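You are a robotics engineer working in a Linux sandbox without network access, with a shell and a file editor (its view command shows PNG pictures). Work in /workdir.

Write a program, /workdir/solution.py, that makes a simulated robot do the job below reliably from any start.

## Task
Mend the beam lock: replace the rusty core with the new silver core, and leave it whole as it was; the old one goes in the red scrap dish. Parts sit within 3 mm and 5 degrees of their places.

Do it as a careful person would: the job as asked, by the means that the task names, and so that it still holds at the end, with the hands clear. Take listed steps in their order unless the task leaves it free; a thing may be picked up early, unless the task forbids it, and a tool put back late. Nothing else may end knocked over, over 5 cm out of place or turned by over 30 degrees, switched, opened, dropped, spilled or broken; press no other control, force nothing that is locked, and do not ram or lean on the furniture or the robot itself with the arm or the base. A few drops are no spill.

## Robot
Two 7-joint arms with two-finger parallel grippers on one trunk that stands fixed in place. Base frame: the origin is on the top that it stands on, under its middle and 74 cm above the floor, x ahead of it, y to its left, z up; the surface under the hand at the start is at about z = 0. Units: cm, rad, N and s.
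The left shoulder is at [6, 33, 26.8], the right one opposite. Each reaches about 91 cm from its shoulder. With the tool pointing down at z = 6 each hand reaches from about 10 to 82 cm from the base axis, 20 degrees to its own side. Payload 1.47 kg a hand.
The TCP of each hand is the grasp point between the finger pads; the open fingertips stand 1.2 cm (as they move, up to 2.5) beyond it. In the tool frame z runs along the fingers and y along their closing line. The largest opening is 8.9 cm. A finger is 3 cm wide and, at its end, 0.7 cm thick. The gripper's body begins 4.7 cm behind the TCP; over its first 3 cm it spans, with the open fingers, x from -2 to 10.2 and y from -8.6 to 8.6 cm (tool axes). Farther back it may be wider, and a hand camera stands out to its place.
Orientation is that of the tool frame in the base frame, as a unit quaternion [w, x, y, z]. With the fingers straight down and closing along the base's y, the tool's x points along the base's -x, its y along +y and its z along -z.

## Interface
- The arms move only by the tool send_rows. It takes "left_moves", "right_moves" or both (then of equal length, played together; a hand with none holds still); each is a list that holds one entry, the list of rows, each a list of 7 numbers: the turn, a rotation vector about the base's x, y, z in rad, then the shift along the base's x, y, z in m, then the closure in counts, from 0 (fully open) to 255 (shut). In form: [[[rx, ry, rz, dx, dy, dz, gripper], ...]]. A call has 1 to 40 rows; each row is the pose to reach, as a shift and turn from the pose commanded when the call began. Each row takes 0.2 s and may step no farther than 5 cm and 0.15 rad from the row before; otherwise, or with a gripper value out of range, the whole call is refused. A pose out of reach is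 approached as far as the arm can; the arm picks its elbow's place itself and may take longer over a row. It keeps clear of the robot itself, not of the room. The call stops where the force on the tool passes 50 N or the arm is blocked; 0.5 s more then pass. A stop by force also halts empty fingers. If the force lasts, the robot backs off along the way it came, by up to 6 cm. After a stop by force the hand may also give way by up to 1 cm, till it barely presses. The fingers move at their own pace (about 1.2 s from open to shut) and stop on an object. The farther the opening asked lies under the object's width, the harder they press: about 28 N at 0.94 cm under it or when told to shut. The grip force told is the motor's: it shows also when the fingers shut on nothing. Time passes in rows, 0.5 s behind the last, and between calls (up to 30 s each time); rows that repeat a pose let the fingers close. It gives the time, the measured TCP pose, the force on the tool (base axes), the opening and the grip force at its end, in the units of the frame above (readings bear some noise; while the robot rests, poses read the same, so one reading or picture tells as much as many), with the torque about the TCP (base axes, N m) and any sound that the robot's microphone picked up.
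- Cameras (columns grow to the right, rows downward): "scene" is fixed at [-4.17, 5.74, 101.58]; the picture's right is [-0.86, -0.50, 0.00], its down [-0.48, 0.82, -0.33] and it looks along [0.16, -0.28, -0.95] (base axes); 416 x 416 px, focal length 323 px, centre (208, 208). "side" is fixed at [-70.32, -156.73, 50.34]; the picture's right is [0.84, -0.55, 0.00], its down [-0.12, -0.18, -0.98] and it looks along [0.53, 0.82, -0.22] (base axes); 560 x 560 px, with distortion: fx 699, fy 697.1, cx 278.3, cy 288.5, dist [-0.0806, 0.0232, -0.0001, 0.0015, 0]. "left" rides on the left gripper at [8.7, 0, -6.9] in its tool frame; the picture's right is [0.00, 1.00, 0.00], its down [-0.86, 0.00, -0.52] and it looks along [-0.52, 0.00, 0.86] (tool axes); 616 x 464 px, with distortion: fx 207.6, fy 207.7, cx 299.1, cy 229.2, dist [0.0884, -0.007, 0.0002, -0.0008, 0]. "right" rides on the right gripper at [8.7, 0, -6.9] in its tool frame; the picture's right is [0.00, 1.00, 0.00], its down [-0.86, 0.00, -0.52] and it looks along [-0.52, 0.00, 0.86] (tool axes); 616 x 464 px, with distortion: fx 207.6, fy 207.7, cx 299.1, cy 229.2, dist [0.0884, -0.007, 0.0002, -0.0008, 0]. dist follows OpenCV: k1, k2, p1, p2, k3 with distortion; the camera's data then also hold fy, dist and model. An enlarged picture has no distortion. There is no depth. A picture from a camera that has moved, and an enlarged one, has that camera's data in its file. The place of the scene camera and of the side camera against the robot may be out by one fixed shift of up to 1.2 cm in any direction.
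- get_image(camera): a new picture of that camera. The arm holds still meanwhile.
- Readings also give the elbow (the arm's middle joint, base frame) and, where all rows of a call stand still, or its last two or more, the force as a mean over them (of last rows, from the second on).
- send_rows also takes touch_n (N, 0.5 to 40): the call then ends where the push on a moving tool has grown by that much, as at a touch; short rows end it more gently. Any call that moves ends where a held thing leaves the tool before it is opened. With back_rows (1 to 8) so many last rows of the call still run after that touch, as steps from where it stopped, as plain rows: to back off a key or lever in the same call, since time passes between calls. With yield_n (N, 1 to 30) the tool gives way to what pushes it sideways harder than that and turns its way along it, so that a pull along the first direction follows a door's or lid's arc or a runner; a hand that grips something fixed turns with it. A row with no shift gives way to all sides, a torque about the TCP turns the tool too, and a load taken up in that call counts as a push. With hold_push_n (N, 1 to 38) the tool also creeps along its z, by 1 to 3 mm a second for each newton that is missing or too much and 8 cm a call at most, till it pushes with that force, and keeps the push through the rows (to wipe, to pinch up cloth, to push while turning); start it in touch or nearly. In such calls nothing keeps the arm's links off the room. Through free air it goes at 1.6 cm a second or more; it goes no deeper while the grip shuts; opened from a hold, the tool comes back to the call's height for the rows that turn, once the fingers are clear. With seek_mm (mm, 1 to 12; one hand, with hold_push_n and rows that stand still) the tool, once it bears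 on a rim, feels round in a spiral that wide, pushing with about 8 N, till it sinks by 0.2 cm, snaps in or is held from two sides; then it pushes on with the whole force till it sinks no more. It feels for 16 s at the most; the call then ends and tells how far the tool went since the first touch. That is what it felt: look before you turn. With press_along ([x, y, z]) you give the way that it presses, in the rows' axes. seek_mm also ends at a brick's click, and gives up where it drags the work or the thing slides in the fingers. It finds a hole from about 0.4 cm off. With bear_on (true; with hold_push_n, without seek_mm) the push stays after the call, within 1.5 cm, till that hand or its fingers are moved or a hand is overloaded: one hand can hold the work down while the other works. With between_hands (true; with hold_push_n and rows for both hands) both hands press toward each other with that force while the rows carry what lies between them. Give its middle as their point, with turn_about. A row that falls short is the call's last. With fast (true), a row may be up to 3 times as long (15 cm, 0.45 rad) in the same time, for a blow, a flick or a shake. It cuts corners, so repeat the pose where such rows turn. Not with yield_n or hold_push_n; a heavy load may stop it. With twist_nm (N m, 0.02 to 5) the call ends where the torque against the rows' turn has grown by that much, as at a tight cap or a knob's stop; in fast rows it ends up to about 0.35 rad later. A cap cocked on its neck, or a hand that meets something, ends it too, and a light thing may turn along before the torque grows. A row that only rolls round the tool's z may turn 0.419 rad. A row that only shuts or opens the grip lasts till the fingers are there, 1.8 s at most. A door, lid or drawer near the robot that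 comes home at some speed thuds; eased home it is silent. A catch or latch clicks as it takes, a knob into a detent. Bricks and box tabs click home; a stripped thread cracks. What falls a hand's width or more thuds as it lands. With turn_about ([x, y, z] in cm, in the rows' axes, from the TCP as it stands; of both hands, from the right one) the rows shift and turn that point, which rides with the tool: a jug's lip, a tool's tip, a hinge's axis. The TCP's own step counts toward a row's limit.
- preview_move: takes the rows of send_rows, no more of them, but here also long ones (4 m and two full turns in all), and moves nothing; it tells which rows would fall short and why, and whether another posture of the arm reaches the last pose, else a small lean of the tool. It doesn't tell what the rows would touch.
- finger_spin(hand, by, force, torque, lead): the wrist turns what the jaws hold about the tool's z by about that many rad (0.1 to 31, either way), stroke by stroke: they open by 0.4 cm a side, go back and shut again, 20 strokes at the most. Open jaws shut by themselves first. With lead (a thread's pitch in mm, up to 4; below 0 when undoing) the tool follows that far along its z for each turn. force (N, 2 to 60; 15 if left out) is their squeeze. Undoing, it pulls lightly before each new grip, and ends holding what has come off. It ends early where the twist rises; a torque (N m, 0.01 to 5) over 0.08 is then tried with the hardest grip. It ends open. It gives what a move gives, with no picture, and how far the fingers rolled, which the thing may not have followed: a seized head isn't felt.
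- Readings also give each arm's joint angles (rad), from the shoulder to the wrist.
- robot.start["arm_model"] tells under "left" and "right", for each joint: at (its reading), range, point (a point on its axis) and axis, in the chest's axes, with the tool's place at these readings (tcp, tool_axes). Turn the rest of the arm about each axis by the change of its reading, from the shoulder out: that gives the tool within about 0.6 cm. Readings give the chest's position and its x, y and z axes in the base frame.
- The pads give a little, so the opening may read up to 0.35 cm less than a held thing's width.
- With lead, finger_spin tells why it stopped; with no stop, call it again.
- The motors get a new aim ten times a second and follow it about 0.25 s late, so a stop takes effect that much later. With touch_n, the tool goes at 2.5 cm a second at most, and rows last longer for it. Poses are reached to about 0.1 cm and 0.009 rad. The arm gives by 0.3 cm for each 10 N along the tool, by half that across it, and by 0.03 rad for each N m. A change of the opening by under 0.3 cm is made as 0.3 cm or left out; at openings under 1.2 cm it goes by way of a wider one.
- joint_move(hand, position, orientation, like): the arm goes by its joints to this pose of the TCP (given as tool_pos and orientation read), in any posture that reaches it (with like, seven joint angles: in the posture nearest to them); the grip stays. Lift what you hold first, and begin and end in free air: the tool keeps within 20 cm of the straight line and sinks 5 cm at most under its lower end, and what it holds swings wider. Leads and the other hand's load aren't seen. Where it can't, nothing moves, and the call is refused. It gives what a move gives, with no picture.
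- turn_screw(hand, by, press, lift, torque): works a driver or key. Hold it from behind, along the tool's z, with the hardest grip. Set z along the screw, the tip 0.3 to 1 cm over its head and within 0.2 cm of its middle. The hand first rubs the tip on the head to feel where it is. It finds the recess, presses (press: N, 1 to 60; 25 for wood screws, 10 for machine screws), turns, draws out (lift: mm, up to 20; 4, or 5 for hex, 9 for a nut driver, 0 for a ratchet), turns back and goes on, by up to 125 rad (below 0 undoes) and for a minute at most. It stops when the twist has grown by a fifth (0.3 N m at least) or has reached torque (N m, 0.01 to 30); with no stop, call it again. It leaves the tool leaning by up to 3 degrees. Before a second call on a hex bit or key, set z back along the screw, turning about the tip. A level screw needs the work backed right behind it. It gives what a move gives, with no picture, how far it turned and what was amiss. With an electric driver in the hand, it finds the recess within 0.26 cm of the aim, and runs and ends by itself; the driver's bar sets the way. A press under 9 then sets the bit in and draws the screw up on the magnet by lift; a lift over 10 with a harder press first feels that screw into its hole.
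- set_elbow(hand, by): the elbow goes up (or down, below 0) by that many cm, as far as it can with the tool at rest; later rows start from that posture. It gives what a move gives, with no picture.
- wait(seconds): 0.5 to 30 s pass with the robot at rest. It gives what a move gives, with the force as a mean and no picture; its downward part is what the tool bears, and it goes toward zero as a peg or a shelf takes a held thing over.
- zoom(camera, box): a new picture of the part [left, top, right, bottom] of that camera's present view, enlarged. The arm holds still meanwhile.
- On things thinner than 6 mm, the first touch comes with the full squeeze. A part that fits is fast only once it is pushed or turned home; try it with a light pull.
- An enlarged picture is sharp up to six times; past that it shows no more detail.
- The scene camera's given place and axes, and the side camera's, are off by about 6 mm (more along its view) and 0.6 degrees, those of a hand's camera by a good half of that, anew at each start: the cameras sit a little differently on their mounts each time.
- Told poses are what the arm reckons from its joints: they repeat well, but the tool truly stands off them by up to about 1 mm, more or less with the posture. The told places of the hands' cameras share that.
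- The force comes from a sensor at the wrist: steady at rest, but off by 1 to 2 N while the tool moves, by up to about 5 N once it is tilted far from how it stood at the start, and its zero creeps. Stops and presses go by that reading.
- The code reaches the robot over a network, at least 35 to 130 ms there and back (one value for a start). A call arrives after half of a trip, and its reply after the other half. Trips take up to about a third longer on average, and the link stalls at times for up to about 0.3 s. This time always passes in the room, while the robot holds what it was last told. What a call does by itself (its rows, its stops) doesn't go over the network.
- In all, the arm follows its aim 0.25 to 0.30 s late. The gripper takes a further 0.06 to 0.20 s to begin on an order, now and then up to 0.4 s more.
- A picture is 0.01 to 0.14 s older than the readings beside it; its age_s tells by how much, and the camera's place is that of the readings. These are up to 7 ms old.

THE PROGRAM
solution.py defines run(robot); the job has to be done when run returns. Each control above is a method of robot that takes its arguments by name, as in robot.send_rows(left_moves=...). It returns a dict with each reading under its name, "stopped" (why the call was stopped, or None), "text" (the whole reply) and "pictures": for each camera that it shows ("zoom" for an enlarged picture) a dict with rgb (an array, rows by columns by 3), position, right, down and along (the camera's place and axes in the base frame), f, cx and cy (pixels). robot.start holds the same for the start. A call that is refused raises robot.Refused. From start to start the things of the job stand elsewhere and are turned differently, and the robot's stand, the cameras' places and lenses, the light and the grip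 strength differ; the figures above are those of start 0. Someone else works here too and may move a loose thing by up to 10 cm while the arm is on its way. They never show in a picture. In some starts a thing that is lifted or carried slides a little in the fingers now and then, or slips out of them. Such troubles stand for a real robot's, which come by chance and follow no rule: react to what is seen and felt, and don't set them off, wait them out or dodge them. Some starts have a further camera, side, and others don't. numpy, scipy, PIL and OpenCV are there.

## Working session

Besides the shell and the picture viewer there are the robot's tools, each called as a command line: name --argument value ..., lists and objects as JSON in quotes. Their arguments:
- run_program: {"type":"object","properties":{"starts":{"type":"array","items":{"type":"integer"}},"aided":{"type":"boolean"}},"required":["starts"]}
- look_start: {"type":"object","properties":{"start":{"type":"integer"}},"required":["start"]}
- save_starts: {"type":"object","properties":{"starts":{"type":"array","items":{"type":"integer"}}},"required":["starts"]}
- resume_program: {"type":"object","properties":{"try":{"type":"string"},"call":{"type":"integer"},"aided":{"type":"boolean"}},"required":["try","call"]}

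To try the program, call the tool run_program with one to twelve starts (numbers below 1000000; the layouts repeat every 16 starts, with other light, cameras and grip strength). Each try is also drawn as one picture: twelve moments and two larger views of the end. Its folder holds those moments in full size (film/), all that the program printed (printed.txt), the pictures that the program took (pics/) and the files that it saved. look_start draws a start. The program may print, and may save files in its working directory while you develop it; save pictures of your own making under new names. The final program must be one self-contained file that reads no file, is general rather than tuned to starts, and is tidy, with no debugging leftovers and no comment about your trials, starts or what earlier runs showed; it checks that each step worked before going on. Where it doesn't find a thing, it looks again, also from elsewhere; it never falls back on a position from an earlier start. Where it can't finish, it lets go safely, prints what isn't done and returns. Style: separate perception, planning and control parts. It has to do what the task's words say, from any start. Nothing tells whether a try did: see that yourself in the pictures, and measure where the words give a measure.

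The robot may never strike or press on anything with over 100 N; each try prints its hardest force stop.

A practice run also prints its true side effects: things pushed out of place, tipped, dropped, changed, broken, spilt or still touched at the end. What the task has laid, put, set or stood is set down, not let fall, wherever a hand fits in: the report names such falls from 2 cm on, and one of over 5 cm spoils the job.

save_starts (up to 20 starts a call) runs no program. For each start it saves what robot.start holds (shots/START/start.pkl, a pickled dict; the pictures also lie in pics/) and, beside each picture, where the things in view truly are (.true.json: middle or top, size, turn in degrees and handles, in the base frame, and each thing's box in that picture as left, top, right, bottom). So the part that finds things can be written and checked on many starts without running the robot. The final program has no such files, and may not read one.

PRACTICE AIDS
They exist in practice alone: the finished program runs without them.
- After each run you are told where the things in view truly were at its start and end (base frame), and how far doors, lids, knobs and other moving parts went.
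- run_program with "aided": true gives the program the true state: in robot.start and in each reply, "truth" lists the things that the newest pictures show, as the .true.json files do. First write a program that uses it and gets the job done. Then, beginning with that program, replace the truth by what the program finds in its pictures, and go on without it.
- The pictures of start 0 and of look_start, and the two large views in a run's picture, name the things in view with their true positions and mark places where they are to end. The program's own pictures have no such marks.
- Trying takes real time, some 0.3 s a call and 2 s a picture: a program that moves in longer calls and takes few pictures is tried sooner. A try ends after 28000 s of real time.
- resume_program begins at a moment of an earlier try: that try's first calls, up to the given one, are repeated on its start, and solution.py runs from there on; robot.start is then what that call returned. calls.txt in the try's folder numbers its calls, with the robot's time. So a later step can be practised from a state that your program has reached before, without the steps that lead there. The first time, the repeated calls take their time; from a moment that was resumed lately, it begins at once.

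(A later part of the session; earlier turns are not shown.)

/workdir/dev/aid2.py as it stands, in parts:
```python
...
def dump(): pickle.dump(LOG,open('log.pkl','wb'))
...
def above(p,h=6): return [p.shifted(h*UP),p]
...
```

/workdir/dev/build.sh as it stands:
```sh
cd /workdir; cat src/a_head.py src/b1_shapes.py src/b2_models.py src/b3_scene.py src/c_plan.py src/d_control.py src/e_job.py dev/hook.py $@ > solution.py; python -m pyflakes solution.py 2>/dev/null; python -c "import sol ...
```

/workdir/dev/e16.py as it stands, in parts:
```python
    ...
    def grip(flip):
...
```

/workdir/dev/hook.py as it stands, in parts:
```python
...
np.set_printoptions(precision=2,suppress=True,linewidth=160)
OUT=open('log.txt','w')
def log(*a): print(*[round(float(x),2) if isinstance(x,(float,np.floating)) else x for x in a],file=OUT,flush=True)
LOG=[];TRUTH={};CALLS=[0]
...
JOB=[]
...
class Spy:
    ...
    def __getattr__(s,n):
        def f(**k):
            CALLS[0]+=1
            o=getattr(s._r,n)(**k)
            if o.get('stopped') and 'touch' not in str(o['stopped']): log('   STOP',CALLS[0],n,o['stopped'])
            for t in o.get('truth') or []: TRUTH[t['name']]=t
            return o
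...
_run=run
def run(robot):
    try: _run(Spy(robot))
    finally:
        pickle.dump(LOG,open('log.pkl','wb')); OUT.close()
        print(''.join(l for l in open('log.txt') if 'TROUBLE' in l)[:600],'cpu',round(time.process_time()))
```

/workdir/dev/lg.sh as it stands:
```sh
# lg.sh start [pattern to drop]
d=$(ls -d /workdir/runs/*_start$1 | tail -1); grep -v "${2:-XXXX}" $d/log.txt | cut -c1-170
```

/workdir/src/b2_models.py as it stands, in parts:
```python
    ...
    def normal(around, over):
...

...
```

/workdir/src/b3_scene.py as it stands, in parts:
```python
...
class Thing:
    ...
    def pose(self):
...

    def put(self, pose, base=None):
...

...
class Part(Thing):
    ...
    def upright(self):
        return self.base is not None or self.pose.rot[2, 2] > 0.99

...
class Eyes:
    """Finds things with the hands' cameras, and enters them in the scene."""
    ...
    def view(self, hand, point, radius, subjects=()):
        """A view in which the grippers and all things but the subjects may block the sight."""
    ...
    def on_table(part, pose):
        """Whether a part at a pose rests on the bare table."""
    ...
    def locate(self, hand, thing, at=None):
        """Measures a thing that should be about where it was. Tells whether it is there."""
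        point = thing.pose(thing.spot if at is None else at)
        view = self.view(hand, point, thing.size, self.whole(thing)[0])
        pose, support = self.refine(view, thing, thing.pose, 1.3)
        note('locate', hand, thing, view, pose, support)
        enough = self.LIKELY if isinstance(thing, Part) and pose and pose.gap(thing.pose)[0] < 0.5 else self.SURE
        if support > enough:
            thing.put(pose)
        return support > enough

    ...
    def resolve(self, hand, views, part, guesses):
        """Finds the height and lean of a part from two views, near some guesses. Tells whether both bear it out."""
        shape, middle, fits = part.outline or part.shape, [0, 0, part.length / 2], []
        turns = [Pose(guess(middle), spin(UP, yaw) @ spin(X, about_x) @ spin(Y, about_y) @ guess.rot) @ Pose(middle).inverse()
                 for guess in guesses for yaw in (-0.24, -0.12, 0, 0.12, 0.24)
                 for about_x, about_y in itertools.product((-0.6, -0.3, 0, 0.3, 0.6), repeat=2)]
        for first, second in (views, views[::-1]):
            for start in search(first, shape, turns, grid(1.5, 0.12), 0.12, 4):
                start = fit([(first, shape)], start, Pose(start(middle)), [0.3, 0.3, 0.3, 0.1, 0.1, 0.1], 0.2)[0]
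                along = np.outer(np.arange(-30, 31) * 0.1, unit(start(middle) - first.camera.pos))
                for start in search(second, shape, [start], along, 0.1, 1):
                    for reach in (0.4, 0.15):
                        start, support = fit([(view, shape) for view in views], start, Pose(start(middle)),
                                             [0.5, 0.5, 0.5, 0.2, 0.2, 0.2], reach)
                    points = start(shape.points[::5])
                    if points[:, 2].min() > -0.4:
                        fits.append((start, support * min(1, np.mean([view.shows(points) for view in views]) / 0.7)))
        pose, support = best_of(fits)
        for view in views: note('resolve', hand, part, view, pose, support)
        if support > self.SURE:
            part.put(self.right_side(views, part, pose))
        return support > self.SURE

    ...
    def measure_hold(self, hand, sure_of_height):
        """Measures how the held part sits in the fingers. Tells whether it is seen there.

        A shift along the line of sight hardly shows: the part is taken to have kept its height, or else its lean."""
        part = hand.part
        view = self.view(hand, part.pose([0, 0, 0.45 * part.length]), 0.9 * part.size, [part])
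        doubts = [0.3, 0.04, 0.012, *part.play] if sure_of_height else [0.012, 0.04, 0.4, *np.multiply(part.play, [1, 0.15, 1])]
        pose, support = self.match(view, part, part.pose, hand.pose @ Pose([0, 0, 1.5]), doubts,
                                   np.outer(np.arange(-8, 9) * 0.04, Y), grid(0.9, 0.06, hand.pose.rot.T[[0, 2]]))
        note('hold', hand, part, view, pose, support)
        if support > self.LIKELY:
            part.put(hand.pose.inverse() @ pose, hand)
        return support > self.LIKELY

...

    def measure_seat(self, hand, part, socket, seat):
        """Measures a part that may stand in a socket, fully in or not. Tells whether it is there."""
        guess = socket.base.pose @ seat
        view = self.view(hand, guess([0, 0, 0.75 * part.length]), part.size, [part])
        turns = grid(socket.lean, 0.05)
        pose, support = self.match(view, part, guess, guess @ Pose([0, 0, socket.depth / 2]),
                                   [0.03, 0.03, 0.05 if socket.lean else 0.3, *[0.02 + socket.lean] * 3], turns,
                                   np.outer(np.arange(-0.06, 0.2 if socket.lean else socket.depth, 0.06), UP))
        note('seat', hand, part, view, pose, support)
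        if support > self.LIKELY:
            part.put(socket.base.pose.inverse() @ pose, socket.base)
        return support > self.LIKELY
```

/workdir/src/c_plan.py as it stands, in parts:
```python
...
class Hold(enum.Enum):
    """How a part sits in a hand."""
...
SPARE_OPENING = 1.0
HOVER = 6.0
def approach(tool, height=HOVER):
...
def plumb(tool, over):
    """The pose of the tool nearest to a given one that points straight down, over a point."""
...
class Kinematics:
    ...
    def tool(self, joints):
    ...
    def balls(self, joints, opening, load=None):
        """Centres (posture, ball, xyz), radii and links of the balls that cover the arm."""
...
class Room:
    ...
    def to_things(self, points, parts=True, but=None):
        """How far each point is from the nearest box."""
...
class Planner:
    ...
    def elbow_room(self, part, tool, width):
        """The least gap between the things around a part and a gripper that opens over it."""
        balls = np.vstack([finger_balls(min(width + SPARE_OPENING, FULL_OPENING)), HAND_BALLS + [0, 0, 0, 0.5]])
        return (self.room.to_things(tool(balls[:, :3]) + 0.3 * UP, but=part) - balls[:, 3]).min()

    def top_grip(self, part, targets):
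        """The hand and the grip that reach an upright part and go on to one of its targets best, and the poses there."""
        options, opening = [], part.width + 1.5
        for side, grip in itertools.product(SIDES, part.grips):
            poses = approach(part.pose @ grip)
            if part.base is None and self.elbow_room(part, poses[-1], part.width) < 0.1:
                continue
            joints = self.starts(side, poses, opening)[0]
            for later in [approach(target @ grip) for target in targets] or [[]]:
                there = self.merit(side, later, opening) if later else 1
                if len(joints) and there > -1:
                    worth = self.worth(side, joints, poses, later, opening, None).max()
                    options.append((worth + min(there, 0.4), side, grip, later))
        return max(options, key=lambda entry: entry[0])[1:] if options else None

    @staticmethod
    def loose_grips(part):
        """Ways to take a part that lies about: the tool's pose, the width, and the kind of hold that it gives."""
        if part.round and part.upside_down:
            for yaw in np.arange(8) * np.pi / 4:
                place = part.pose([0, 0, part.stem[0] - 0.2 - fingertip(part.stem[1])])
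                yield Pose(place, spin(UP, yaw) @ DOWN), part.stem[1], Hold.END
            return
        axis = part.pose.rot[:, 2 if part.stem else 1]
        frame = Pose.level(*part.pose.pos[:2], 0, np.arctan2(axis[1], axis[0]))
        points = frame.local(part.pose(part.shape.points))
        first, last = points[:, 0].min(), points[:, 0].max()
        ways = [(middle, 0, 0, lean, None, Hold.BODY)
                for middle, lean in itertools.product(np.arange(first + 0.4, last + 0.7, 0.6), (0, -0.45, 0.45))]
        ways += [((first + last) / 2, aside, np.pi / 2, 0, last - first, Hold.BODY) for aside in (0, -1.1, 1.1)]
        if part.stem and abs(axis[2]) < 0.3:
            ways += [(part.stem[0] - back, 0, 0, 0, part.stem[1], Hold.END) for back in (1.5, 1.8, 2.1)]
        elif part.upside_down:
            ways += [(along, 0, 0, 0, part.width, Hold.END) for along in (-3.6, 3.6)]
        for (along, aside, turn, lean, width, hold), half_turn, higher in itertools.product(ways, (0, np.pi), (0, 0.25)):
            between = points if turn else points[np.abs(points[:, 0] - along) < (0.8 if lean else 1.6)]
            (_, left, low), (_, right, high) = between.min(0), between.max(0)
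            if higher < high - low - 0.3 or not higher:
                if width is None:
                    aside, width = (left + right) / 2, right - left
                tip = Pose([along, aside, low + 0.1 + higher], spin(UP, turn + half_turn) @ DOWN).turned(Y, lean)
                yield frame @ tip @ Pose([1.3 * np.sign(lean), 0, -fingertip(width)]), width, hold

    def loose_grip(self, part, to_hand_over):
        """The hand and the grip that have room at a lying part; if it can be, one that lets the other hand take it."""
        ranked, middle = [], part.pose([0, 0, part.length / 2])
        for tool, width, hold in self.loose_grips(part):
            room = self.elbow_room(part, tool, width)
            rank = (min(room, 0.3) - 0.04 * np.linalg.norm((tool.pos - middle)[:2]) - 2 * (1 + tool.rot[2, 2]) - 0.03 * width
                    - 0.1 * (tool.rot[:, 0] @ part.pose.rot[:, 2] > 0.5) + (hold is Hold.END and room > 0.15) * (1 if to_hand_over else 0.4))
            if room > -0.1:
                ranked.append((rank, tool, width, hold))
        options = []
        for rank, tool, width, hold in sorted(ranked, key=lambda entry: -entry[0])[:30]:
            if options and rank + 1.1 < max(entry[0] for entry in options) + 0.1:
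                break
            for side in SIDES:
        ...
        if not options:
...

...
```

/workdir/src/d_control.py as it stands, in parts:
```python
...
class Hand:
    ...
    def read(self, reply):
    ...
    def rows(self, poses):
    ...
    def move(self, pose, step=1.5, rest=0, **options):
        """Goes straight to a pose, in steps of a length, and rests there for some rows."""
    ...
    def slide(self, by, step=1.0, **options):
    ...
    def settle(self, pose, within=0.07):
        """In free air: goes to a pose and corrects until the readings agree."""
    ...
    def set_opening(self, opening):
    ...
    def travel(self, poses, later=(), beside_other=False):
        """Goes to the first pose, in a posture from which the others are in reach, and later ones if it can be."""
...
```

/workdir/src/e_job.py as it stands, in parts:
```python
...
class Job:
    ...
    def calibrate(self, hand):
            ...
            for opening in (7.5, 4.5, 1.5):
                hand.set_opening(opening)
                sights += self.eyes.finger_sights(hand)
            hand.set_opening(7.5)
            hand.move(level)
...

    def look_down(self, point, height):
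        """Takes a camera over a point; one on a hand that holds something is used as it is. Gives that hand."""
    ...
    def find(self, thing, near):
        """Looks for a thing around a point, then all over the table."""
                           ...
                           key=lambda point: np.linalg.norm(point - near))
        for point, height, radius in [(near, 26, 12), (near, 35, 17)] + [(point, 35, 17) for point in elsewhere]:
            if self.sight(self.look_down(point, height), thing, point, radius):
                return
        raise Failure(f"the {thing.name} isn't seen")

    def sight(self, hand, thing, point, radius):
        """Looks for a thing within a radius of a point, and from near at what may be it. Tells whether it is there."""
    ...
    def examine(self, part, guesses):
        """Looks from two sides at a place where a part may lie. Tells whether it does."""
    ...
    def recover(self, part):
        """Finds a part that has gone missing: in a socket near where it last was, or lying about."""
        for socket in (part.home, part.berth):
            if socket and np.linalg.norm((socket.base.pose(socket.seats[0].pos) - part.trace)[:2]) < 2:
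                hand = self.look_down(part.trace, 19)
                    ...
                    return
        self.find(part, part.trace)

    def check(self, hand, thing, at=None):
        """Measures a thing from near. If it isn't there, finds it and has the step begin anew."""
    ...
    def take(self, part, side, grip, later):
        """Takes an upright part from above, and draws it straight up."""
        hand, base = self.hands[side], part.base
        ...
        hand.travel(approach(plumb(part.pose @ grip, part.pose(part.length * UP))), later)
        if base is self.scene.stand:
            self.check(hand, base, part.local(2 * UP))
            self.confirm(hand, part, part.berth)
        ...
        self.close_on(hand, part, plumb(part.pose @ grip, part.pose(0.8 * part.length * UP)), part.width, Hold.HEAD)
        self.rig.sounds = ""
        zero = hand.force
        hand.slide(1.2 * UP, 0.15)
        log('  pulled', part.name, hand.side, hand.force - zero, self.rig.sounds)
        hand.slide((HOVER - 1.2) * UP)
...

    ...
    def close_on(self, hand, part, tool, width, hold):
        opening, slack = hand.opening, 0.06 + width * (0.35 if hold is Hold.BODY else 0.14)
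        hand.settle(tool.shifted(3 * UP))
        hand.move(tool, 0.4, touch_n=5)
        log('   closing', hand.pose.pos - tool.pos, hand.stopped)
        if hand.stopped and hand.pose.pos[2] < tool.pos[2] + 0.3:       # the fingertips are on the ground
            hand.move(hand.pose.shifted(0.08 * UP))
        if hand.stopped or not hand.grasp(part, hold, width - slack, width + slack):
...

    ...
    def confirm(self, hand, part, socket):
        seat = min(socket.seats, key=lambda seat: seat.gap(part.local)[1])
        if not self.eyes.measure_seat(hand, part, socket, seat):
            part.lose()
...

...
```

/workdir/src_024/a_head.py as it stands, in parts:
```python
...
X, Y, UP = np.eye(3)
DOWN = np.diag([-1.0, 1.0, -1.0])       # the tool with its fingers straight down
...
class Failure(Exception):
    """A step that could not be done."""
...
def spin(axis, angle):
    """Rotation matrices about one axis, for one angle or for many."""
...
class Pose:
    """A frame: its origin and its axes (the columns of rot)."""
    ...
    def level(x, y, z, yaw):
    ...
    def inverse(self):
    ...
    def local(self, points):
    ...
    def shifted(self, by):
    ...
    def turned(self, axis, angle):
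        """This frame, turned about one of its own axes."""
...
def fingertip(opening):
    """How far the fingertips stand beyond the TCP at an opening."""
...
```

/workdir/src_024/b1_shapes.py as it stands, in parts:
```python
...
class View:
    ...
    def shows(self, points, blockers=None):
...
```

```bash
cd /workdir; python - <<'E'
def sub(f,a,b,n=1):
    s=open(f).read(); assert s.count(a)>=1,(f,a); open(f,'w').write(s.replace(a,b) if n==0 else s.replace(a,b,n))
f='src/c_plan.py'
sub(f,"""        first, last = points[:, 0].min(), points[:, 0].max()
""","""        first, last, bottom = points[:, 0].min(), points[:, 0].max(), points[:, 2].min()
""")
sub(f,"""itertools.product(ways, (0, np.pi), (0, 0.25)):""","""itertools.product(ways, (0, np.pi), (0, 0.3)):""")
sub(f,"""            if higher < high - low - 0.3 or not higher:
""","""            height = max(low - 0.2, bottom + 0.1) + higher
            if height < high - 0.2 or not higher:
""")
sub(f,"low + 0.1 + higher]","height]")
f='src/e_job.py'
sub(f,"""        hand.move(tool, 0.4, touch_n=5)
        log('   closing'""","""        thin = hold is not Hold.HEAD and width < 1      # then the fingertips feel for the ground
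        hand.move(tool.shifted(-0.35 * thin * UP), 0.4, touch_n=5)
        log('   closing'""")
sub(f,"""        if hand.stopped and hand.pose.pos[2] < tool.pos[2] + 0.3:       # the fingertips are on the ground
            hand.move(hand.pose.shifted(0.08 * UP))""","""        if hand.stopped and hand.pose.pos[2] < tool.pos[2] + 0.3:
            hand.move(hand.pose.shifted(0.04 * UP))""")
f='dev/hook.py'
sub(f,"""            if o.get('stopped') and 'touch'""","""            REPL.write(f"{CALLS[0]} {n} t={o.get('t')} "+' '.join(f"{q}={o[q]}" for q in o if q not in('text','pictures','truth','t') and not q.startswith('chest') and 'elbow' not in q and o[q] is not None and (not q.startswith(('left_','right_')) or any(q.split('_')[0] in str(z) for z in list(k)+[k.get('hand')])))+'\\n')
            if o.get('stopped') and 'touch'""")
sub(f,"OUT=open('log.txt','w')","OUT=open('log.txt','w');REPL=open('replies.txt','w')")
sub(f,"OUT.close()","OUT.close(); REPL.close()")
E
cat > dev/drop2.py <<'E'

# lets parts slip on purpose during the real job
class Slip(Spy):
    def __init__(s,r):
        Spy.__init__(s,r); s.rng=np.random.default_rng(int(r.start['pictures']['scene']['rgb'].sum())); s.plan={}; s.n=0
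    def send_rows(s,**k):
        go=Spy.__getattr__(s,'send_rows')
        side='left' if 'left_moves' in k else 'right'; h=JOB[0].hands[side]; rows=k[side+'_moves'][0]
        if h.part and h.part.base is h and len(k)==1 and len(rows)>2 and rows[-1][6]==255 and np.linalg.norm(rows[-1][3:6])>0.04:
            n=h.part.name
            if n not in s.plan: s.plan[n]=s.rng.integers(0,4 if 'core' not in n else 2) if n in WHICH and s.rng.random()<WHICH[n] else -1
            s.plan[n]-=1
            if s.plan[n]==-1:
                j=s.rng.integers(1,len(rows)); go(**{side+'_moves':[rows[:j+1]]})
                c=255*(1-(h.width+0.8)/8.88)
                go(**{side+'_moves':[[[0,0,0,0,0,0,c]]*4]}); o=go(**{side+'_moves':[[[0,0,0,0,0,0,255]]*3]})
                log('DROP',n,o[side+'_tool_pos']); o['stopped']='left the tool'; return o
        return go(**k)
Spy0=Spy
def run(robot):
    try: _run(Slip(robot))
    finally:
        pickle.dump(LOG,open('log.pkl','wb')); OUT.close(); REPL.close()
        print(''.join(l for l in open('log.txt') if 'TROUBLE' in l)[:600],'cpu',round(time.process_time()))
WHICH={'key':.6,'ring pin':.6,'plate':.5,'rusty core':.3,'new core':.4}
E
sh dev/build.sh dev/drop2.py; grep -h -B3 -A3 "left the fingers" runs/024_start191/log.txt | cut -c1-170
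```

```text
   refused it found no way there; nothing moved [-2.51  0.83  2.65  2.78  2.69 -0.86 -0.89] [-2.8   0.63  2.92  2.9   2.97 -0.86 -1.16]
   by joints left key [-2.51  0.83  2.65  2.78  2.69 -0.86 -0.89] [-0.39 -0.62  0.2   2.9  -2.99 -0.86 -1.75] 0.37
   jm stopped (left hand): the held thing left the tool; the commanded pose is now the measured one [-0.06  0.09  0.06 -0.03  0.51 -0.01  0.07]
  TROUBLE the key left the fingers
   glided left 9 [ 0.    0.01  0.   -0.   -0.   -0.    0.01]
   [14] discover 0.83 l key 0.73 err [-0.14  0.28  0.  ] yaw 0.5 tilt 90.2/90
   [14] discover 0.61 l key 0.73 err [-0.14  0.28  0.  ] yaw 0.6 tilt 90.5/90
--
left_moment: [-0.09, -0.07, -0.03]
left_grip_width: 0.0
left_grip_force: 20.
  TROUBLE the new core left the fingers
   glided left 13 [-0.    0.   -0.    0.    0.    0.   -0.01]
   [33] discover 0.60 l new core 0.21 err [ -5.92 -30.37  -0.04] yaw 157.4 tilt 80.1/81
   [34] discover 0.58 l new core 0.43 err [  8.2  -26.48  -0.04] yaw 106.1 tilt 79.3/81
```

run_program --starts '[207,192,193,196]' --aided true

```text
start 207: the program ran to its end; ended at 682 s after 478 calls; force stops 0; side effects: none; picture: runs/027_start207/film.png
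truly, at the start (base frame, cm): carrier beam middle [18.4, 6.0, 4.2], turned -77.0 degrees; new silver core middle [19.2, 43.4, 1.8], turned -32.0 degrees; retaining plate middle [18.4, 6.0, 8.1], turned -77.0 degrees; blue key middle [18.4, 6.0, 8.8], turned -77.0 degrees; scrap dish top [20.5, -27.7, 0.4], turned -71.0 degrees; beam lock leaflet middle [43.7, 10.8, 13.3], turned -103.0 degrees; core stand middle [18.7, 37.2, 1.2], turned -82.0 degrees; red scrap dish middle [20.5, -27.7, 1.5], turned -71.0 degrees
truly, at the end (base frame, cm): carrier beam middle [18.4, 6.0, 4.2], turned -77.0 degrees; new silver core middle [18.4, 6.0, 6.9], turned 103.0 degrees; retaining plate middle [18.4, 6.0, 8.1], turned -77.0 degrees; ring pin middle [21.1, 6.6, 8.6], turned -77.0 degrees; blue key middle [18.4, 5.9, 8.8], turned -77.0 degrees; rusty core middle [20.4, -27.6, 2.0], turned 33.0 degrees; scrap dish top [20.5, -27.7, 0.4], turned -71.0 degrees; beam lock leaflet middle [43.7, 10.8, 13.3], turned -103.0 degrees
The new core is in the lock, the lock is whole again, and the rusty core is in the scrap dish.
  TROUBLE the key left the fingers
  TROUBLE the plate left the fingers
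 cpu 69

start 192: the program ran to its end; ended at 719 s after 517 calls; force stops 0; side effects: none; picture: runs/027_start192/film.png
truly, at the start (base frame, cm): carrier beam middle [23.3, -23.7, 4.2], turned -94.0 degrees; new silver core middle [19.4, 15.7, 0.9], turned 140.0 degrees; retaining plate middle [23.3, -23.7, 8.1], turned -94.0 degrees; ring pin middle [26.1, -23.9, 8.5], turned -94.0 degrees; blue key middle [23.3, -23.7, 8.8], turned -94.0 degrees; rusty core middle [23.3, -23.7, 6.9], turned -94.0 degrees; scrap dish top [15.0, -55.0, 0.4], turned -97.0 degrees; beam lock leaflet middle [45.4, -29.0, 13.3], turned -102.0 degrees; core stand middle [19.2, 6.6, 1.2], turned -100.0 degrees; red scrap dish middle [15.0, -55.0, 1.5], turned -97.0 degrees
truly, at the end (base frame, cm): carrier beam middle [23.3, -23.6, 4.2], turned -94.0 degrees; new silver core middle [23.3, -23.6, 6.9], turned -94.0 degrees; retaining plate middle [23.3, -23.6, 8.1], turned -94.0 degrees; ring pin middle [26.1, -23.8, 8.6], turned -94.0 degrees; blue key middle [23.3, -23.6, 8.9], turned -94.0 degrees; scrap dish top [15.0, -55.0, 0.4], turned -97.0 degrees; beam lock leaflet middle [45.4, -29.0, 13.3], turned -102.0 degrees
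The new core is in the lock, the lock is whole again, and the rusty core is in the scrap dish.
  TROUBLE the spot on the table is taken
  TROUBLE the plate left the fingers
  TROUBLE the new core left the fingers
 cpu 76

start 193: the program ran to its end; ended at 989 s after 628 calls; force stops 0; side effects: none; picture: runs/027_start193/film.png
truly, at the start (base frame, cm): carrier beam middle [20.5, 17.7, 4.2], turned -96.0 degrees; new silver core middle [25.8, 54.3, 0.9], turned -13.0 degrees; retaining plate middle [20.5, 17.7, 8.1], turned -96.0 degrees; ring pin middle [23.3, 17.4, 8.5], turned -96.0 degrees; blue key middle [20.5, 17.7, 8.8], turned -96.0 degrees; rusty core middle [20.5, 17.7, 6.9], turned -96.0 degrees; scrap dish top [12.8, -15.1, 0.4], turned -87.0 degrees; beam lock leaflet middle [41.9, 21.6, 13.3], turned -83.0 degrees; core stand middle [19.8, 46.5, 1.2], turned -88.0 degrees
truly, at the end (base frame, cm): carrier beam middle [20.5, 17.7, 4.2], turned -96.0 degrees; new silver core middle [25.8, 54.3, 0.9], turned -13.0 degrees; retaining plate middle [20.5, 17.7, 8.2], turned -95.0 degrees; ring pin middle [23.0, 43.2, 3.2], turned -88.0 degrees; blue key middle [17.9, 42.7, 3.5], turned -88.0 degrees; rusty core middle [20.5, 17.7, 6.9], turned -96.0 degrees; scrap dish top [12.8, -15.1, 0.4], turned -87.0 degrees; beam lock leaflet middle [41.9, 21.6, 13.3], turned -83.0 degrees; green t-shirt middle [31.3, -44.7, 4.1], its own corners (two of the hem, then the upper outer ends) [[44.4, -44.8, 0.3], [29.7, -47.1, 0.2], [41.0, -34.2, 0.1], [39.8, -51.4, 0.1]], the middle of its top edge [18.3, -42.1, 0.8], 13% lying open
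Stopped because the beam lock isn't seen. Not done: take the plate off; put the rusty core in the scrap dish; fit the new core; fit the plate; fit the ring pin; fit the key; take the hands away.
  TROUBLE the key left the fingers
  TROUBLE the ring pin left the fingers
  TROUBLE the plate left the fingers
  TROUBLE the beam lock isn't seen
  TROUBLE the beam lock is not where it was
  TROUBLE the beam lock isn't seen
  TROUBLE the beam lock isn't seen
  TROUBLE the beam lock isn't seen
  TROUBLE the beam lock isn't seen
 cpu 354

start 196: the program ran to its end; ended at 651 s after 484 calls; force stops 0; side effects: none; picture: runs/027_start196/film.png
truly, at the start (base frame, cm): carrier beam middle [13.6, -2.7, 4.2], turned -84.0 degrees; new silver core middle [24.5, 26.8, 1.8], turned -15.0 degrees; retaining plate middle [13.6, -2.7, 8.1], turned -84.0 degrees; ring pin middle [16.4, -2.5, 8.5], turned -84.0 degrees; blue key middle [13.6, -2.7, 8.8], turned -84.0 degrees; scrap dish top [18.8, -36.3, 0.4], turned -77.0 degrees; beam lock leaflet middle [43.6, -1.8, 13.3], turned -75.0 degrees; core stand middle [20.9, 28.7, 1.2], turned -95.0 degrees
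truly, at the end (base frame, cm): carrier beam middle [13.6, -2.7, 4.2], turned -84.0 degrees; new silver core middle [24.5, 26.8, 1.8], turned -15.0 degrees; retaining plate middle [13.6, -2.7, 8.1], turned -84.0 degrees; ring pin middle [16.4, -2.5, 8.5], turned -84.0 degrees; blue key middle [13.6, -3.5, 10.3], turned -84.0 degrees; scrap dish top [18.8, -36.3, 0.4], turned -77.0 degrees
Stopped because the key isn't seen. Not done: take the key out; take the ring pin out; take the plate off; put the rusty core in the scrap dish; fit the new core; fit the plate; fit the ring pin; fit the key; take the hands away.
  TROUBLE the key left the fingers
  TROUBLE the key isn't seen
  TROUBLE the key isn't seen
  TROUBLE the key isn't seen
  TROUBLE the key isn't seen
  TROUBLE the key isn't seen
  TROUBLE the key isn't seen
 cpu 121
```

```bash
cd /workdir; sh dev/lg.sh 193 'glided\|touch' | cut -c1-150 | awk 'NR<135' | grep -v "discover.* 0\.[0-3]" | tail -90
```

```text
find the lock, the stand, the dish and the new core
  calibrated right 0.9 [ 0.14 -0.12  0.34]
   by joints left None [ 2.24  0.41 -2.31  1.75  0.07  1.55  2.63] [ 0.33 -0.69  0.32  2.19  0.2   1.62 -2.55] 0.84
  calibrated left 0.88 [0.2  0.09 0.13]
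   by joints right None [ 2.3   0.38 -2.34  1.75  0.04  1.55 -2.48] [ 0.78 -1.18 -0.48  2.27 -0.48  1.96 -2.75] 0.81
   by joints left None [ 2.31  0.38 -2.34  1.75  0.04  1.55 -2.61] [ 0.78 -1.18 -0.48  2.27 -0.48  1.96 -2.75] 0.81
   [21] discover 0.71  l new core 0.71 err [-0.01 -0.13 -0.01] yaw -90.4 tilt 80.2/80
take the key out
   worth -0.09 0.84
   worth 0.01 0.84
   worth -0.0 0.84
   by joints left None [ 0.08 -1.27 -0.49  2.68 -0.47  1.69 -1.71] [ 2.36  0.96 -2.16  2.61 -2.36 -1.31 -2.  ] 0.84
   [22] locate l beam lock 0.73 err [0.02 0.02] yaw 0.2 tilt 0.0/0
   closing [0.05 0.   0.03] None
  pulled key left [-0.1  0.6 -1.1] 
DROP key [20.52, 17.77, 15.8]
   rows left the tool []
  TROUBLE the key left the fingers
   [23] locate l beam lock 0.74 err [0.02 0.02] yaw 0.1 tilt 0.0/0
   [24] seat l key 0.46 err [ 0.08  0.72 -0.74] yaw 0.2 tilt 1.6/20
   [25] locate l beam lock 0.66 err [0.02 0.01] yaw 0.2 tilt 0.0/0
   closing [ 0.03 -0.06 -0.  ] None
  pulled key left [ 0.2  0.3 -0.7] 
   [26] locate l stand 0.85 err [0.03 0.03] yaw -0.2 tilt 0.0/0
   [27] hold l key 0.6 err [ 0.01  0.68 -0.55] yaw -0.3 tilt 0.2/20
   STOP 134 send_rows stopped in row 28 (left hand): the force on the tool changed by as much as was asked; the commanded pose now lies on the row's l
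   press [-0.9 -0.4  6.6] 0.68 
  insert key [0. 0.] -0.12 
   [28] locate l stand 0.83 err [-0.01 -0.  ] yaw -0.1 tilt 0.0/0
   [29] seat l key 0.64 err [ 0.03 -0.02 -0.02] yaw -1.7 tilt 10.2/10
take the ring pin out
   [30] locate l beam lock 0.74 err [0.04 0.01] yaw 0.2 tilt 0.0/0
   closing [0.02 0.01 0.02] None
  pulled ring pin left [ 0.7  0.1 -2. ] 
DROP ring pin [22.99, 43.21, 15.77]
   rows left the tool []
  TROUBLE the ring pin left the fingers
   [31] locate l stand 0.82 err [-0.05 -0.  ] yaw -0.2 tilt 0.0/0
   [32] seat l ring pin 0.8 err [ 0.01 -0.02  0.02] yaw 0.1 tilt 4.1/4
take the plate off
   by joints left None [ 1.18  0.83 -2.27  2.59 -2.5  -1.24 -1.52] [ 2.39  0.9  -2.13  2.62 -2.36 -1.23 -0.39] 0.84
   [33] locate l beam lock 0.82 err [-0.   -0.04] yaw 0.2 tilt 0.0/0
   closing [ 0.05  0.01 -0.05] None
  pulled plate left [ 0.3  0.2 -0.8] pop
DROP plate [20.54, 17.67, 16.29]
   rows left the tool []
  TROUBLE the plate left the fingers
   [34] locate l beam lock 0.46 err [-0.02 -0.04] yaw 0.2 tilt 0.0/0
  TROUBLE the beam lock isn't seen
   by joints right None [ 2.28  0.39 -2.33  1.74  0.05  1.56 -0.5 ] [ 1.65  0.24 -0.39  1.87  0.11  1.05 -0.35] 0.84
   [68] locate r beam lock 0.43 err [0.05 0.02] yaw 0.2 tilt 0.0/0
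  TROUBLE the beam lock is not where it was
   [71] locate r beam lock 0.46 err [0.06 0.01] yaw 0.1 tilt 0.0/0
  TROUBLE the beam lock isn't seen
   by joints right None [ 2.27  0.39 -2.32  1.74  0.06  1.56 -0.49] [ 1.65  0.24 -0.39  1.87  0.11  1.05 -0.35] 0.84
   [105] locate r beam lock 0.44 err [0.06 0.03] yaw 0.2 tilt 0.0/0
```

```bash
cd /workdir; sh dev/lg.sh 196 'glided\|touch' | cut -c1-150 | sed -n '14,50p'
```

```text
   [10] discover 0.89  l stand 0.88 err [-0.1   0.05] yaw 0.5 tilt 0.0/0
   [10] discover 0.62  l stand 0.88 err [-0.1   0.05] yaw 0.5 tilt 0.0/0
   [12] discover 0.74  l new core 0.75 err [ 0.03 -0.06  0.22] yaw -89.7 tilt 80.0/80
   [12] discover 0.61  l new core 0.48 err [0.05 0.11 0.09] yaw -82.1 tilt 82.2/80
   [12] discover 0.60  l new core 0.38 err [-0.84  0.24 -0.  ] yaw 8.2 tilt 84.0/80
   worth -1.0 0.8
   by joints left None [ 2.49  1.47 -2.37  2.89  0.77  1.65 -2.05] [ 2.85  1.21 -2.58  2.93  0.53  1.39 -0.25] 0.8
   [13] resolve l new core 0.72 err [ 0.09  0.04 -0.06] yaw -97.7 tilt 79.9/80
   [14] resolve l new core 0.72 err [ 0.09  0.04 -0.06] yaw -97.7 tilt 79.9/80
take the key out
   worth -0.15 0.83
   worth -0.0 0.83
   worth -0.05 0.83
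   by joints right None [ 2.3   0.38 -2.33  1.74  0.04  1.56 -2.38] [ 1.3  -0.49  0.02  2.65  0.01  0.98 -0.36] 0.83
   [15] locate r beam lock 0.76 err [-0.02  0.03] yaw -0.2 tilt 0.0/0
   closing [ 0.01 -0.02  0.01] None
  pulled key right [-0.8 -0.5 -1.1] 
DROP key [13.57, -2.65, 17.76]
   rows left the tool []
  TROUBLE the key left the fingers
   [16] locate r beam lock 0.79 err [-0.01  0.05] yaw -0.3 tilt 0.0/0
   [17] seat r key 0.09 err [-0.02  0.82 -1.51] yaw -0.0 tilt 0.9/20
   [19] discover 0.54  r key 0.27 err [ 2.21 -2.11 -2.24] yaw -82.1 tilt 90.6/20
   [19] discover 0.54 lean r key 0.22 err [ 3.1  -2.49 -4.81] yaw -90.1 tilt 93.8/20
   [19] discover 0.55 lean r key 0.17 err [ 1.8  -1.87 -4.04] yaw -141.5 tilt 124.2/20
   [21] discover 0.56 lean r key 0.16 err [ 1.66  0.5  -4.47] yaw 99.2 tilt 92.9/20
   [21] discover 0.54 lean r key 0.17 err [ 1.07 -2.12 -4.46] yaw -89.9 tilt 91.4/20
   [21] discover 0.59 lean r key 0.16 err [ 2.36 -2.05 -4.48] yaw -74.0 tilt 87.8/20
   [21] discover 0.58 lean r key 0.17 err [ 1.45 -2.22 -4.44] yaw -107.2 tilt 94.8/20
   [21] discover 0.56 lean r key 0.02 err [ 0.79 -0.2  -3.77] yaw -68.4 tilt 57.1/20
   [21] discover 0.56 lean r key 0.21 err [ 1.65 -0.89 -4.19] yaw 90.3 tilt 58.7/20
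   [21] discover 0.57 lean r key 0.16 err [ 0.47 -1.43 -3.7 ] yaw -160.4 tilt 119.4/20
   [23] discover 0.65  r key 0.32 err [-1.64 -0.01 -1.54] yaw -170.6 tilt 93.1/20
   [23] discover 0.56 lean r key 0.08 err [-0.99 -1.43 -4.44] yaw -168.8 tilt 85.8/20
   [23] discover 0.54 lean r key 0.08 err [-0.22 -1.82 -4.58] yaw -83.5 tilt 93.1/20
   [23] discover 0.57 lean r key 0.09 err [-0.4  -1.76 -4.46] yaw -79.4 tilt 86.9/20
   [23] discover 0.55 lean r key 0.12 err [ 0.88 -1.98 -4.39] yaw -64.1 tilt 92.8/20
```

```bash
cd /workdir; python - <<'E'
def sub(f,a,b,n=1):
    s=open(f).read(); assert s.count(a)>=1,(f,a); open(f,'w').write(s.replace(a,b) if n==0 else s.replace(a,b,n))
def between(f,a,b,new):
    s=open(f).read(); i=s.index(a); j=s.index(b,i); open(f,'w').write(s[:i]+new+s[j:])
f='src/b3_scene.py'
sub(f,"self.base is not None or self.pose.rot[2, 2] > 0.99","self.pose.rot[2, 2] > 0.88")
sub(f,"enough = self.LIKELY if isinstance(thing, Part) and pose and pose.gap","enough = self.LIKELY if pose and pose.gap")
sub(f,"np.mean([view.shows(points) for view in views]) / 0.7","np.mean([view.shows(points) for view in views]) / 0.6")
sub(f,"def measure_seat(self, hand, part, socket, seat):","def measure_seat(self, hand, part, socket, seat, enough):")
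sub(f,"""        if support > self.LIKELY:
            part.put(socket.base.pose.inverse() @ pose, socket.base)
        return support > self.LIKELY""","""        if support > enough:
            part.put(socket.base.pose.inverse() @ pose, socket.base)
        return support > enough""")
f='src/c_plan.py'
sub(f,"""        return (self.room.to_things(tool(balls[:, :3]) + 0.3 * UP, but=part) - balls[:, 3]).min()""",
"""        centres = tool(balls[:, :3]) + 0.3 * UP
        return (np.minimum(self.room.to_things(centres, but=part), centres[:, 2] + 0.2) - balls[:, 3]).min()""")
between(f,"        axis = part.pose.rot[:, 2 if part.stem else 1]\n","    def loose_grip(",'''        axis = part.pose.rot[:, 2 if part.stem else 1]
        lengthwise = Pose.level(*part.pose.pos[:2], 0, np.arctan2(axis[1], axis[0]))
        for frame in (lengthwise, lengthwise.turned(UP, np.pi / 2)):
            points = frame.local(part.pose(part.shape.points))
            (first, _, bottom), (last, _, _) = points.min(0), points.max(0)
            ways = [(along, lean, Hold.BODY)
                    for along in np.arange(first - 0.2, last + 0.7, 0.6) for lean in (0, -0.45, 0.45)]
            if frame is lengthwise and part.stem and abs(axis[2]) < 0.3:
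                ways += [(part.stem[0] - back, 0, Hold.END) for back in (1.5, 1.8, 2.1)]
            elif frame is lengthwise and part.upside_down:
                ways += [(along, 0, Hold.END) for along in (-3.6, 3.6)]
            for (along, lean, hold), half_turn, higher in itertools.product(ways, (0, np.pi), (0, 0.3)):
                between = points[np.abs(points[:, 0] - along) < (0.8 if lean else 1.6)]
                low, high = between[:, 2].min(), between[:, 2].max()
                height = max(low - 0.2, bottom + 0.1, high - 2.0) + higher
                if height < high - 0.2 or not higher:
                    across = between[between[:, 2] > height - 0.15, 1]
                    aside, width = (across.min() + across.max()) / 2, np.ptp(across)
                    if hold is Hold.END and part.stem:
                        aside, width = 0, part.stem[1]
                    tip = Pose([along, aside, height], spin(UP, half_turn) @ DOWN).turned(Y, lean)
                    yield frame @ tip @ Pose([1.3 * np.sign(lean), 0, -fingertip(width)]), width, hold

''')
f='src/e_job.py'
between(f,"        for socket in (part.home, part.berth):\n","        self.find(part, part.trace)",'''        for socket in filter(None, (part.home, part.berth)):
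            seat = socket.base.pose @ socket.seats[0]
            if np.linalg.norm((seat.pos - part.trace)[:2]) < 3:
                hand = self.look_down(seat.pos, 19)
                self.eyes.locate(hand, socket.base)
                if (self.eyes.measure_seat(hand, part, socket, socket.seats[0], Eyes.SURE)
                        or self.examine(part, [seat.shifted(socket.depth / 2 * UP)])):
                    return
''')
sub(f,"self.eyes.measure_seat(hand, part, socket, seat):","self.eyes.measure_seat(hand, part, socket, seat, Eyes.LIKELY):")
sub(f,"""        for point, height, radius in [(near, 26, 12), (near, 35, 17)] + [(point, 35, 17) for point in elsewhere]:
            if self.sight(self.look_down(point, height), thing, point, radius):
                return
""","""        for k, point in enumerate([near, near] + elsewhere):
            aside = self.planner.random.normal(0, 4, 3) if k else 0     # so that no search repeats an earlier one
            if self.sight(self.look_down(point + aside, 35 if k else 26), thing, point, 17 if k else 12):
                return
""")
between(f,'        """Takes an upright part from above','        self.rig.sounds = ""\n        zero = hand.force','''        """Takes an upright part by its head, and draws it out."""
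        hand, base = self.hands[side], part.base
        hand.set_opening(part.width + (1.5 if base else SPARE_OPENING))
        hand.travel(approach(self.planner.tool_at(part, grip)), later)
        if base is self.scene.stand:
            self.check(hand, base, part.local(2 * UP))
            self.confirm(hand, part, part.berth)
        else:
            self.check(hand, base or part)
        self.close_on(hand, part, self.planner.tool_at(part, grip), part.width, Hold.HEAD)
''')
sub(f,"        hand.slide(1.2 * UP, 0.15)\n","        hand.move(hand.aim @ Pose([0, 0, -1.2]), 0.15)\n")
sub(f,"        if base is self.scene.stand:\n            self.eyes.measure_hold","        if base is self.scene.stand or not self.eyes.on_table(part, before):\n            self.eyes.measure_hold") if 0 else None
sub(f,"        hand.settle(tool.shifted(3 * UP))\n        thin","        hand.settle(tool @ Pose([0, 0, -3]))\n        thin")
sub(f,"""            hand.set_opening(opening)
            hand.move(tool.shifted(HOVER * UP))
            raise Failure(f"the fingers missed""","""            hand.set_opening(opening)
            hand.move(tool @ Pose([0, 0, -HOVER]))
            raise Failure(f"the fingers missed""")
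f='src/c_plan.py'
sub(f,"""    def top_grip(self""",'''    @staticmethod
    def tool_at(part, grip):
        """The tool's pose for a grip. A part that leans a little in its hole is taken from straight above."""
        tool = part.pose @ grip
        return plumb(tool, part.pose(0.8 * part.length * UP)) if part.base else tool

    def top_grip(self''')
sub(f,"poses = approach(part.pose @ grip)\n","poses = approach(self.tool_at(part, grip))\n")
E
sh dev/lg.sh 192 'glided\|touch\|discover\|STOP' | cut -c1-150 | sed -n '28,100p'
```

```text
   [21] seat l ring pin 0.83 err [-0.09 -0.02 -0.02] yaw 0.6 tilt 4.4/5
take the plate off
   [22] locate l beam lock 0.81 err [-0.01  0.05] yaw 0.3 tilt 0.0/0
   closing [-0.01  0.01 -0.02] None
  pulled plate left [ 0.   0.  -0.4] pop
  bare 0.05 23
  TROUBLE the spot on the table is taken
DROP plate [35.97, 4.84, 11.66]
   rows left the tool []
  TROUBLE the plate left the fingers
   letters 0.61
   letters 0.0
   letters 0.0
   letters 0.61
   letters 0.61
   letters 0.0
put the rusty core in the scrap dish
   worth 0.38 0.84
   by joints right None [ 2.29  0.39 -2.34  1.75  0.05  1.55 -1.98] [ 1.98 -0.87 -0.94  2.66  2.42 -1.2  -1.51] 0.84
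   [26] locate r beam lock 0.78 err [-0.13 -0.01] yaw 0.1 tilt 0.0/0
   closing [-0.   -0.02  0.  ] None
  pulled rusty core right [-0.1  0.  -0.5] pop
   [27] locate r scrap dish 0.9 err [-0.11  0.22] yaw -179.9 tilt 0.0/0
  set down rusty core [-0.02 -0.02 -0.04]
   [30] resolve r rusty core 0.77 err [ 0.02  0.09 -0.01] yaw 11.8 tilt 0.2/0
   [31] resolve r rusty core 0.77 err [ 0.02  0.09 -0.01] yaw 11.8 tilt 0.2/0
   [32] locate r scrap dish 0.76 err [0.11 0.06] yaw 180.0 tilt 0.0/0
fit the new core
   by joints right None [ 0.19 -0.6  -0.99  2.44  2.6  -1.12 -0.45] [ 0.75  0.36  0.58  2.08 -0.28  0.78 -2.73] 0.83
   [33] locate r new core 0.65 err [ 0.06 -0.14  0.02] yaw 12.5 tilt 81.2/81
  pick right [0.15 2.02 1.83] -1.0 1.9 Hold.BODY
   closing [ 0.01 -0.05  0.01] None
  bare 0.0 34
  set down new core [-0.01  0.02  0.09]
   [41] resolve r new core 0.76 err [-0.02 -0.14  0.07] yaw 18.1 tilt 82.1/81
   [42] resolve r new core 0.76 err [-0.02 -0.14  0.07] yaw 18.1 tilt 82.1/81
   [43] locate r new core 0.68 err [ 0.02 -0.2   0.11] yaw 18.4 tilt 81.9/81
  pick right [1.41 1.31 0.36] -1.0 1.2 Hold.END
   closing [ 0.04 -0.08 -0.02] None
DROP new core [19.32, 17.02, 5.67]
   rows left the tool []
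  TROUBLE the new core left the fingers
   [46] locate r new core 0.7 err [ 0.1  -0.21  0.02] yaw -1.5 tilt 81.7/81
  pick right [0.1  1.94 0.32] -1.0 1.2 Hold.END
   closing [ 0.   -0.07 -0.02] None
   by joints right new core [ 0.72  0.37  0.61  2.08 -0.29  0.78 -2.83] [ 1.67 -0.67 -0.98  2.91 -0.01  0.16  2.25] 0.81
   by joints left None [ 2.35  0.37 -2.37  1.75  0.02  1.55 -2.35] [ 2.64  0.28 -2.44  2.53 -2.03 -1.03 -2.1 ] 0.81
   [47] offer l new core 0.73 err [-0.05  0.01  0.01] yaw -0.2 tilt 40.0/40
  both [ 0.4  0.4 -0.1] [ 1.1  0.  -0.4]
   [48] hold l new core 0.67 err [-0.02  0.13 -0.  ] yaw -0.4 tilt 39.9/40
   by joints left new core [ 2.56  0.22 -2.29  2.53 -1.99 -0.94 -2.12] [ 1.36  0.46 -0.1   1.6   0.05  1.08 -2.05] 0.81
   [49] locate l beam lock 0.77 err [-0.01 -0.01] yaw 0.3 tilt 0.0/0
   [50] hold l new core 0.71 err [-0.04  0.04  0.07] yaw 0.3 tilt 0.3/1
   press [-0.7  0.4  6.2] 0.99 
  insert new core [0. 0.] 0.21 
   press [-1.   2.2 11.2] 0.77 snap
   [51] locate l beam lock 0.76 err [-0.01 -0.02] yaw 0.3 tilt 0.0/0
   [52] seat l new core 0.75 err [-0.04 -0.02  0.03] yaw -0.0 tilt 0.3/0
  seated 0.09 0.01 snap
fit the plate
   [53] locate l plate 0.64 err [-0.01 -0.06  0.07] yaw 0.7 tilt 0.8/0
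  pick left [-0.07 -0.11  1.44] -1.0 8.37 Hold.BODY
   closing [0.03 0.   0.01] None
  bare 0.0 54
  set down plate [ 0.06 -0.02  0.02]
   letters 0.61
   letters 0.0
   letters 0.0
   letters 0.61
   letters 0.0
   letters 0.61
   [57] locate l plate 0.83 err [-0.02 -0.02  0.03] yaw -0.4 tilt 0.4/0
   closing [-0.04  0.02 -0.  ] None
```

```bash
cd /workdir; sh dev/lg.sh 207 'glided\|touch\|discover\|STOP\|letters\|worth' | cut -c1-130 | sed -n '4,75p'; cd dev; python lv.py 192: 23
```

```text
  calibrated left 0.84 [-0.24  0.04 -0.32]
   [13] resolve l new core 0.65 err [ 0.12 -0.12 -0.04] yaw -90.8 tilt 81.0/80
   [14] resolve l new core 0.65 err [ 0.12 -0.12 -0.04] yaw -90.8 tilt 81.0/80
take the key out
   [15] locate l beam lock 0.67 err [-0.04 -0.14] yaw 0.1 tilt 0.0/0
   closing [-0.03 -0.01 -0.01] None
  pulled key left [-0.1  0.  -1.6] 
   no posture 0.39
DROP key [28.0, 15.87, 18.44]
   rows left the tool []
  TROUBLE the key left the fingers
take the ring pin out
   by joints left None [ 0.77 -0.7  -0.09  2.55 -0.06  1.29 -2.42] [-0.74 -0.64  1.37  2.25 -2.44 -1.15 -1.09] 0.84
   [18] locate l beam lock 0.73 err [-0.01 -0.13] yaw 0.3 tilt 0.0/0
   closing [-0.02  0.01 -0.04] None
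  pulled ring pin left [ 0.1 -0.5 -2.4] 
   [19] locate l stand 0.87 err [ 0.   -0.04] yaw 0.1 tilt 0.0/0
   [20] hold l ring pin 0.7 err [ 0.04 -0.1   0.11] yaw 0.6 tilt 0.5/0
   press [-0.9 -0.2  6.1] 0.87 
  insert ring pin [0. 0.] 0.08 
   [21] locate l stand 0.87 err [-0.02 -0.04] yaw 0.0 tilt 0.0/0
   [22] seat l ring pin 0.86 err [ 0.04 -0.05  0.03] yaw 0.1 tilt 3.3/3
take the plate off
   [23] locate l beam lock 0.79 err [-0.04 -0.14] yaw 0.2 tilt 0.0/0
   closing [0.02 0.   0.01] None
  pulled plate left [ 0.1  0.3 -0.8] pop
  bare 0.01 24
  set down plate [0.   0.   0.06]
put the rusty core in the scrap dish
   by joints left None [-1.94 -0.33  1.47  2.41 -2.68 -0.82  0.99] [ 0.96 -0.53  0.18  2.72  0.11  0.95 -1.86] 0.84
   [27] locate l beam lock 0.74 err [-0.04 -0.07] yaw 0.2 tilt 0.0/0
   closing [ 0.02 -0.04 -0.01] None
  pulled rusty core left [-0.1 -0.7 -0.5] pop
   [28] locate l scrap dish 0.85 err [-0.    0.07] yaw -179.8 tilt 0.0/0
  set down rusty core [ 0.02 -0.08 -0.1 ]
   [31] resolve l rusty core 0.76 err [ 0.06 -0.04 -0.09] yaw 44.5 tilt 0.5/0
   [32] resolve l rusty core 0.76 err [ 0.06 -0.04 -0.09] yaw 44.5 tilt 0.5/0
   rows None ['left hand out of reach, approached as far as the arm can']
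   by joints left None [ 1.11  0.58  0.31  1.38 -0.18  1.22  0.54] [ 1.38  0.56 -0.06  1.38  0.03  1.2  -0.25] 0.79
   [33] locate l scrap dish 0.88 err [0.16 0.12] yaw -179.8 tilt 0.0/0
fit the new core
   by joints left None [ 1.36  0.56 -0.03  1.38  0.02  1.2  -0.24] [ 1.05  0.86 -2.08  2.85 -2.26 -1.02  0.78] 0.81
   [34] locate l new core 0.68 err [0.16 0.01 0.11] yaw -90.2 tilt 80.3/80
  pick left [0.1  1.88 0.33] -1.0 1.2 Hold.END
   closing [ 0.   -0.03 -0.  ] None
   [35] offer r new core 0.59 err [-0.02  0.1   0.02] yaw -179.8 tilt 40.7/40
  both [-0.5 -0.4  0.2] [0.8 0.  0. ]
   [36] hold r new core 0.61 err [-0.03  0.06  0.  ] yaw -179.9 tilt 38.8/40
   by joints right new core [ 2.52  1.34 -2.19  2.8   1.6   1.77  1.29] [ 0.75 -0.18  0.49  2.39  0.13  0.88  2.48] 0.84
   [37] locate r beam lock 0.61 err [-0.01 -0.06] yaw 0.2 tilt 0.0/0
   [38] hold r new core 0.61 err [ 0.07 -0.05 -0.  ] yaw -179.9 tilt 0.2/1
   press [-0.5 -0.7  6.4] 0.95 
  insert new core [0. 0.] 0.17 
   press [-0.1 -2.6  9.2] 0.77 snap
   [39] locate r beam lock 0.66 err [-0.   -0.06] yaw 0.2 tilt 0.0/0
   [40] seat r new core 0.69 err [ 0.   -0.09 -0.01] yaw 180.0 tilt 0.2/0
  seated 0.07 0.0 snap
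fit the plate
   by joints left None [ 2.37  0.36 -2.38  1.75  0.01  1.55 -2.12] [-0.16 -0.45 -0.11  2.92 -0.08  0.66 -1.54] 0.8
   [41] locate l plate 0.72 err [ 0.04  0.   -0.02] yaw 0.2 tilt 0.1/0
   closing [-0.01 -0.   -0.05] None
  pulled plate left [ 0.5 -0.1 -1. ] 
DROP plate [31.98, 39.78, 8.55]
   rows left the tool []
  TROUBLE the plate left the fingers
   [44] locate l plate 0.73 err [ 0.06  0.02 -0.01] yaw 0.2 tilt 0.2/0
   closing [-0.02  0.03 -0.02] None
  pulled plate left [-0.2 -0.5 -1. ] 
   [45] locate l beam lock 0.85 err [-0.01 -0.09] yaw 0.2 tilt 0.0/0
   [46] hold l plate 0.85 err [-0.03 -0.07 -0.05] yaw 0.4 tilt 0.3/0
   press [-1.1  0.7  7.3] 0.99 
  insert plate [0. 0.] 0.21 
```

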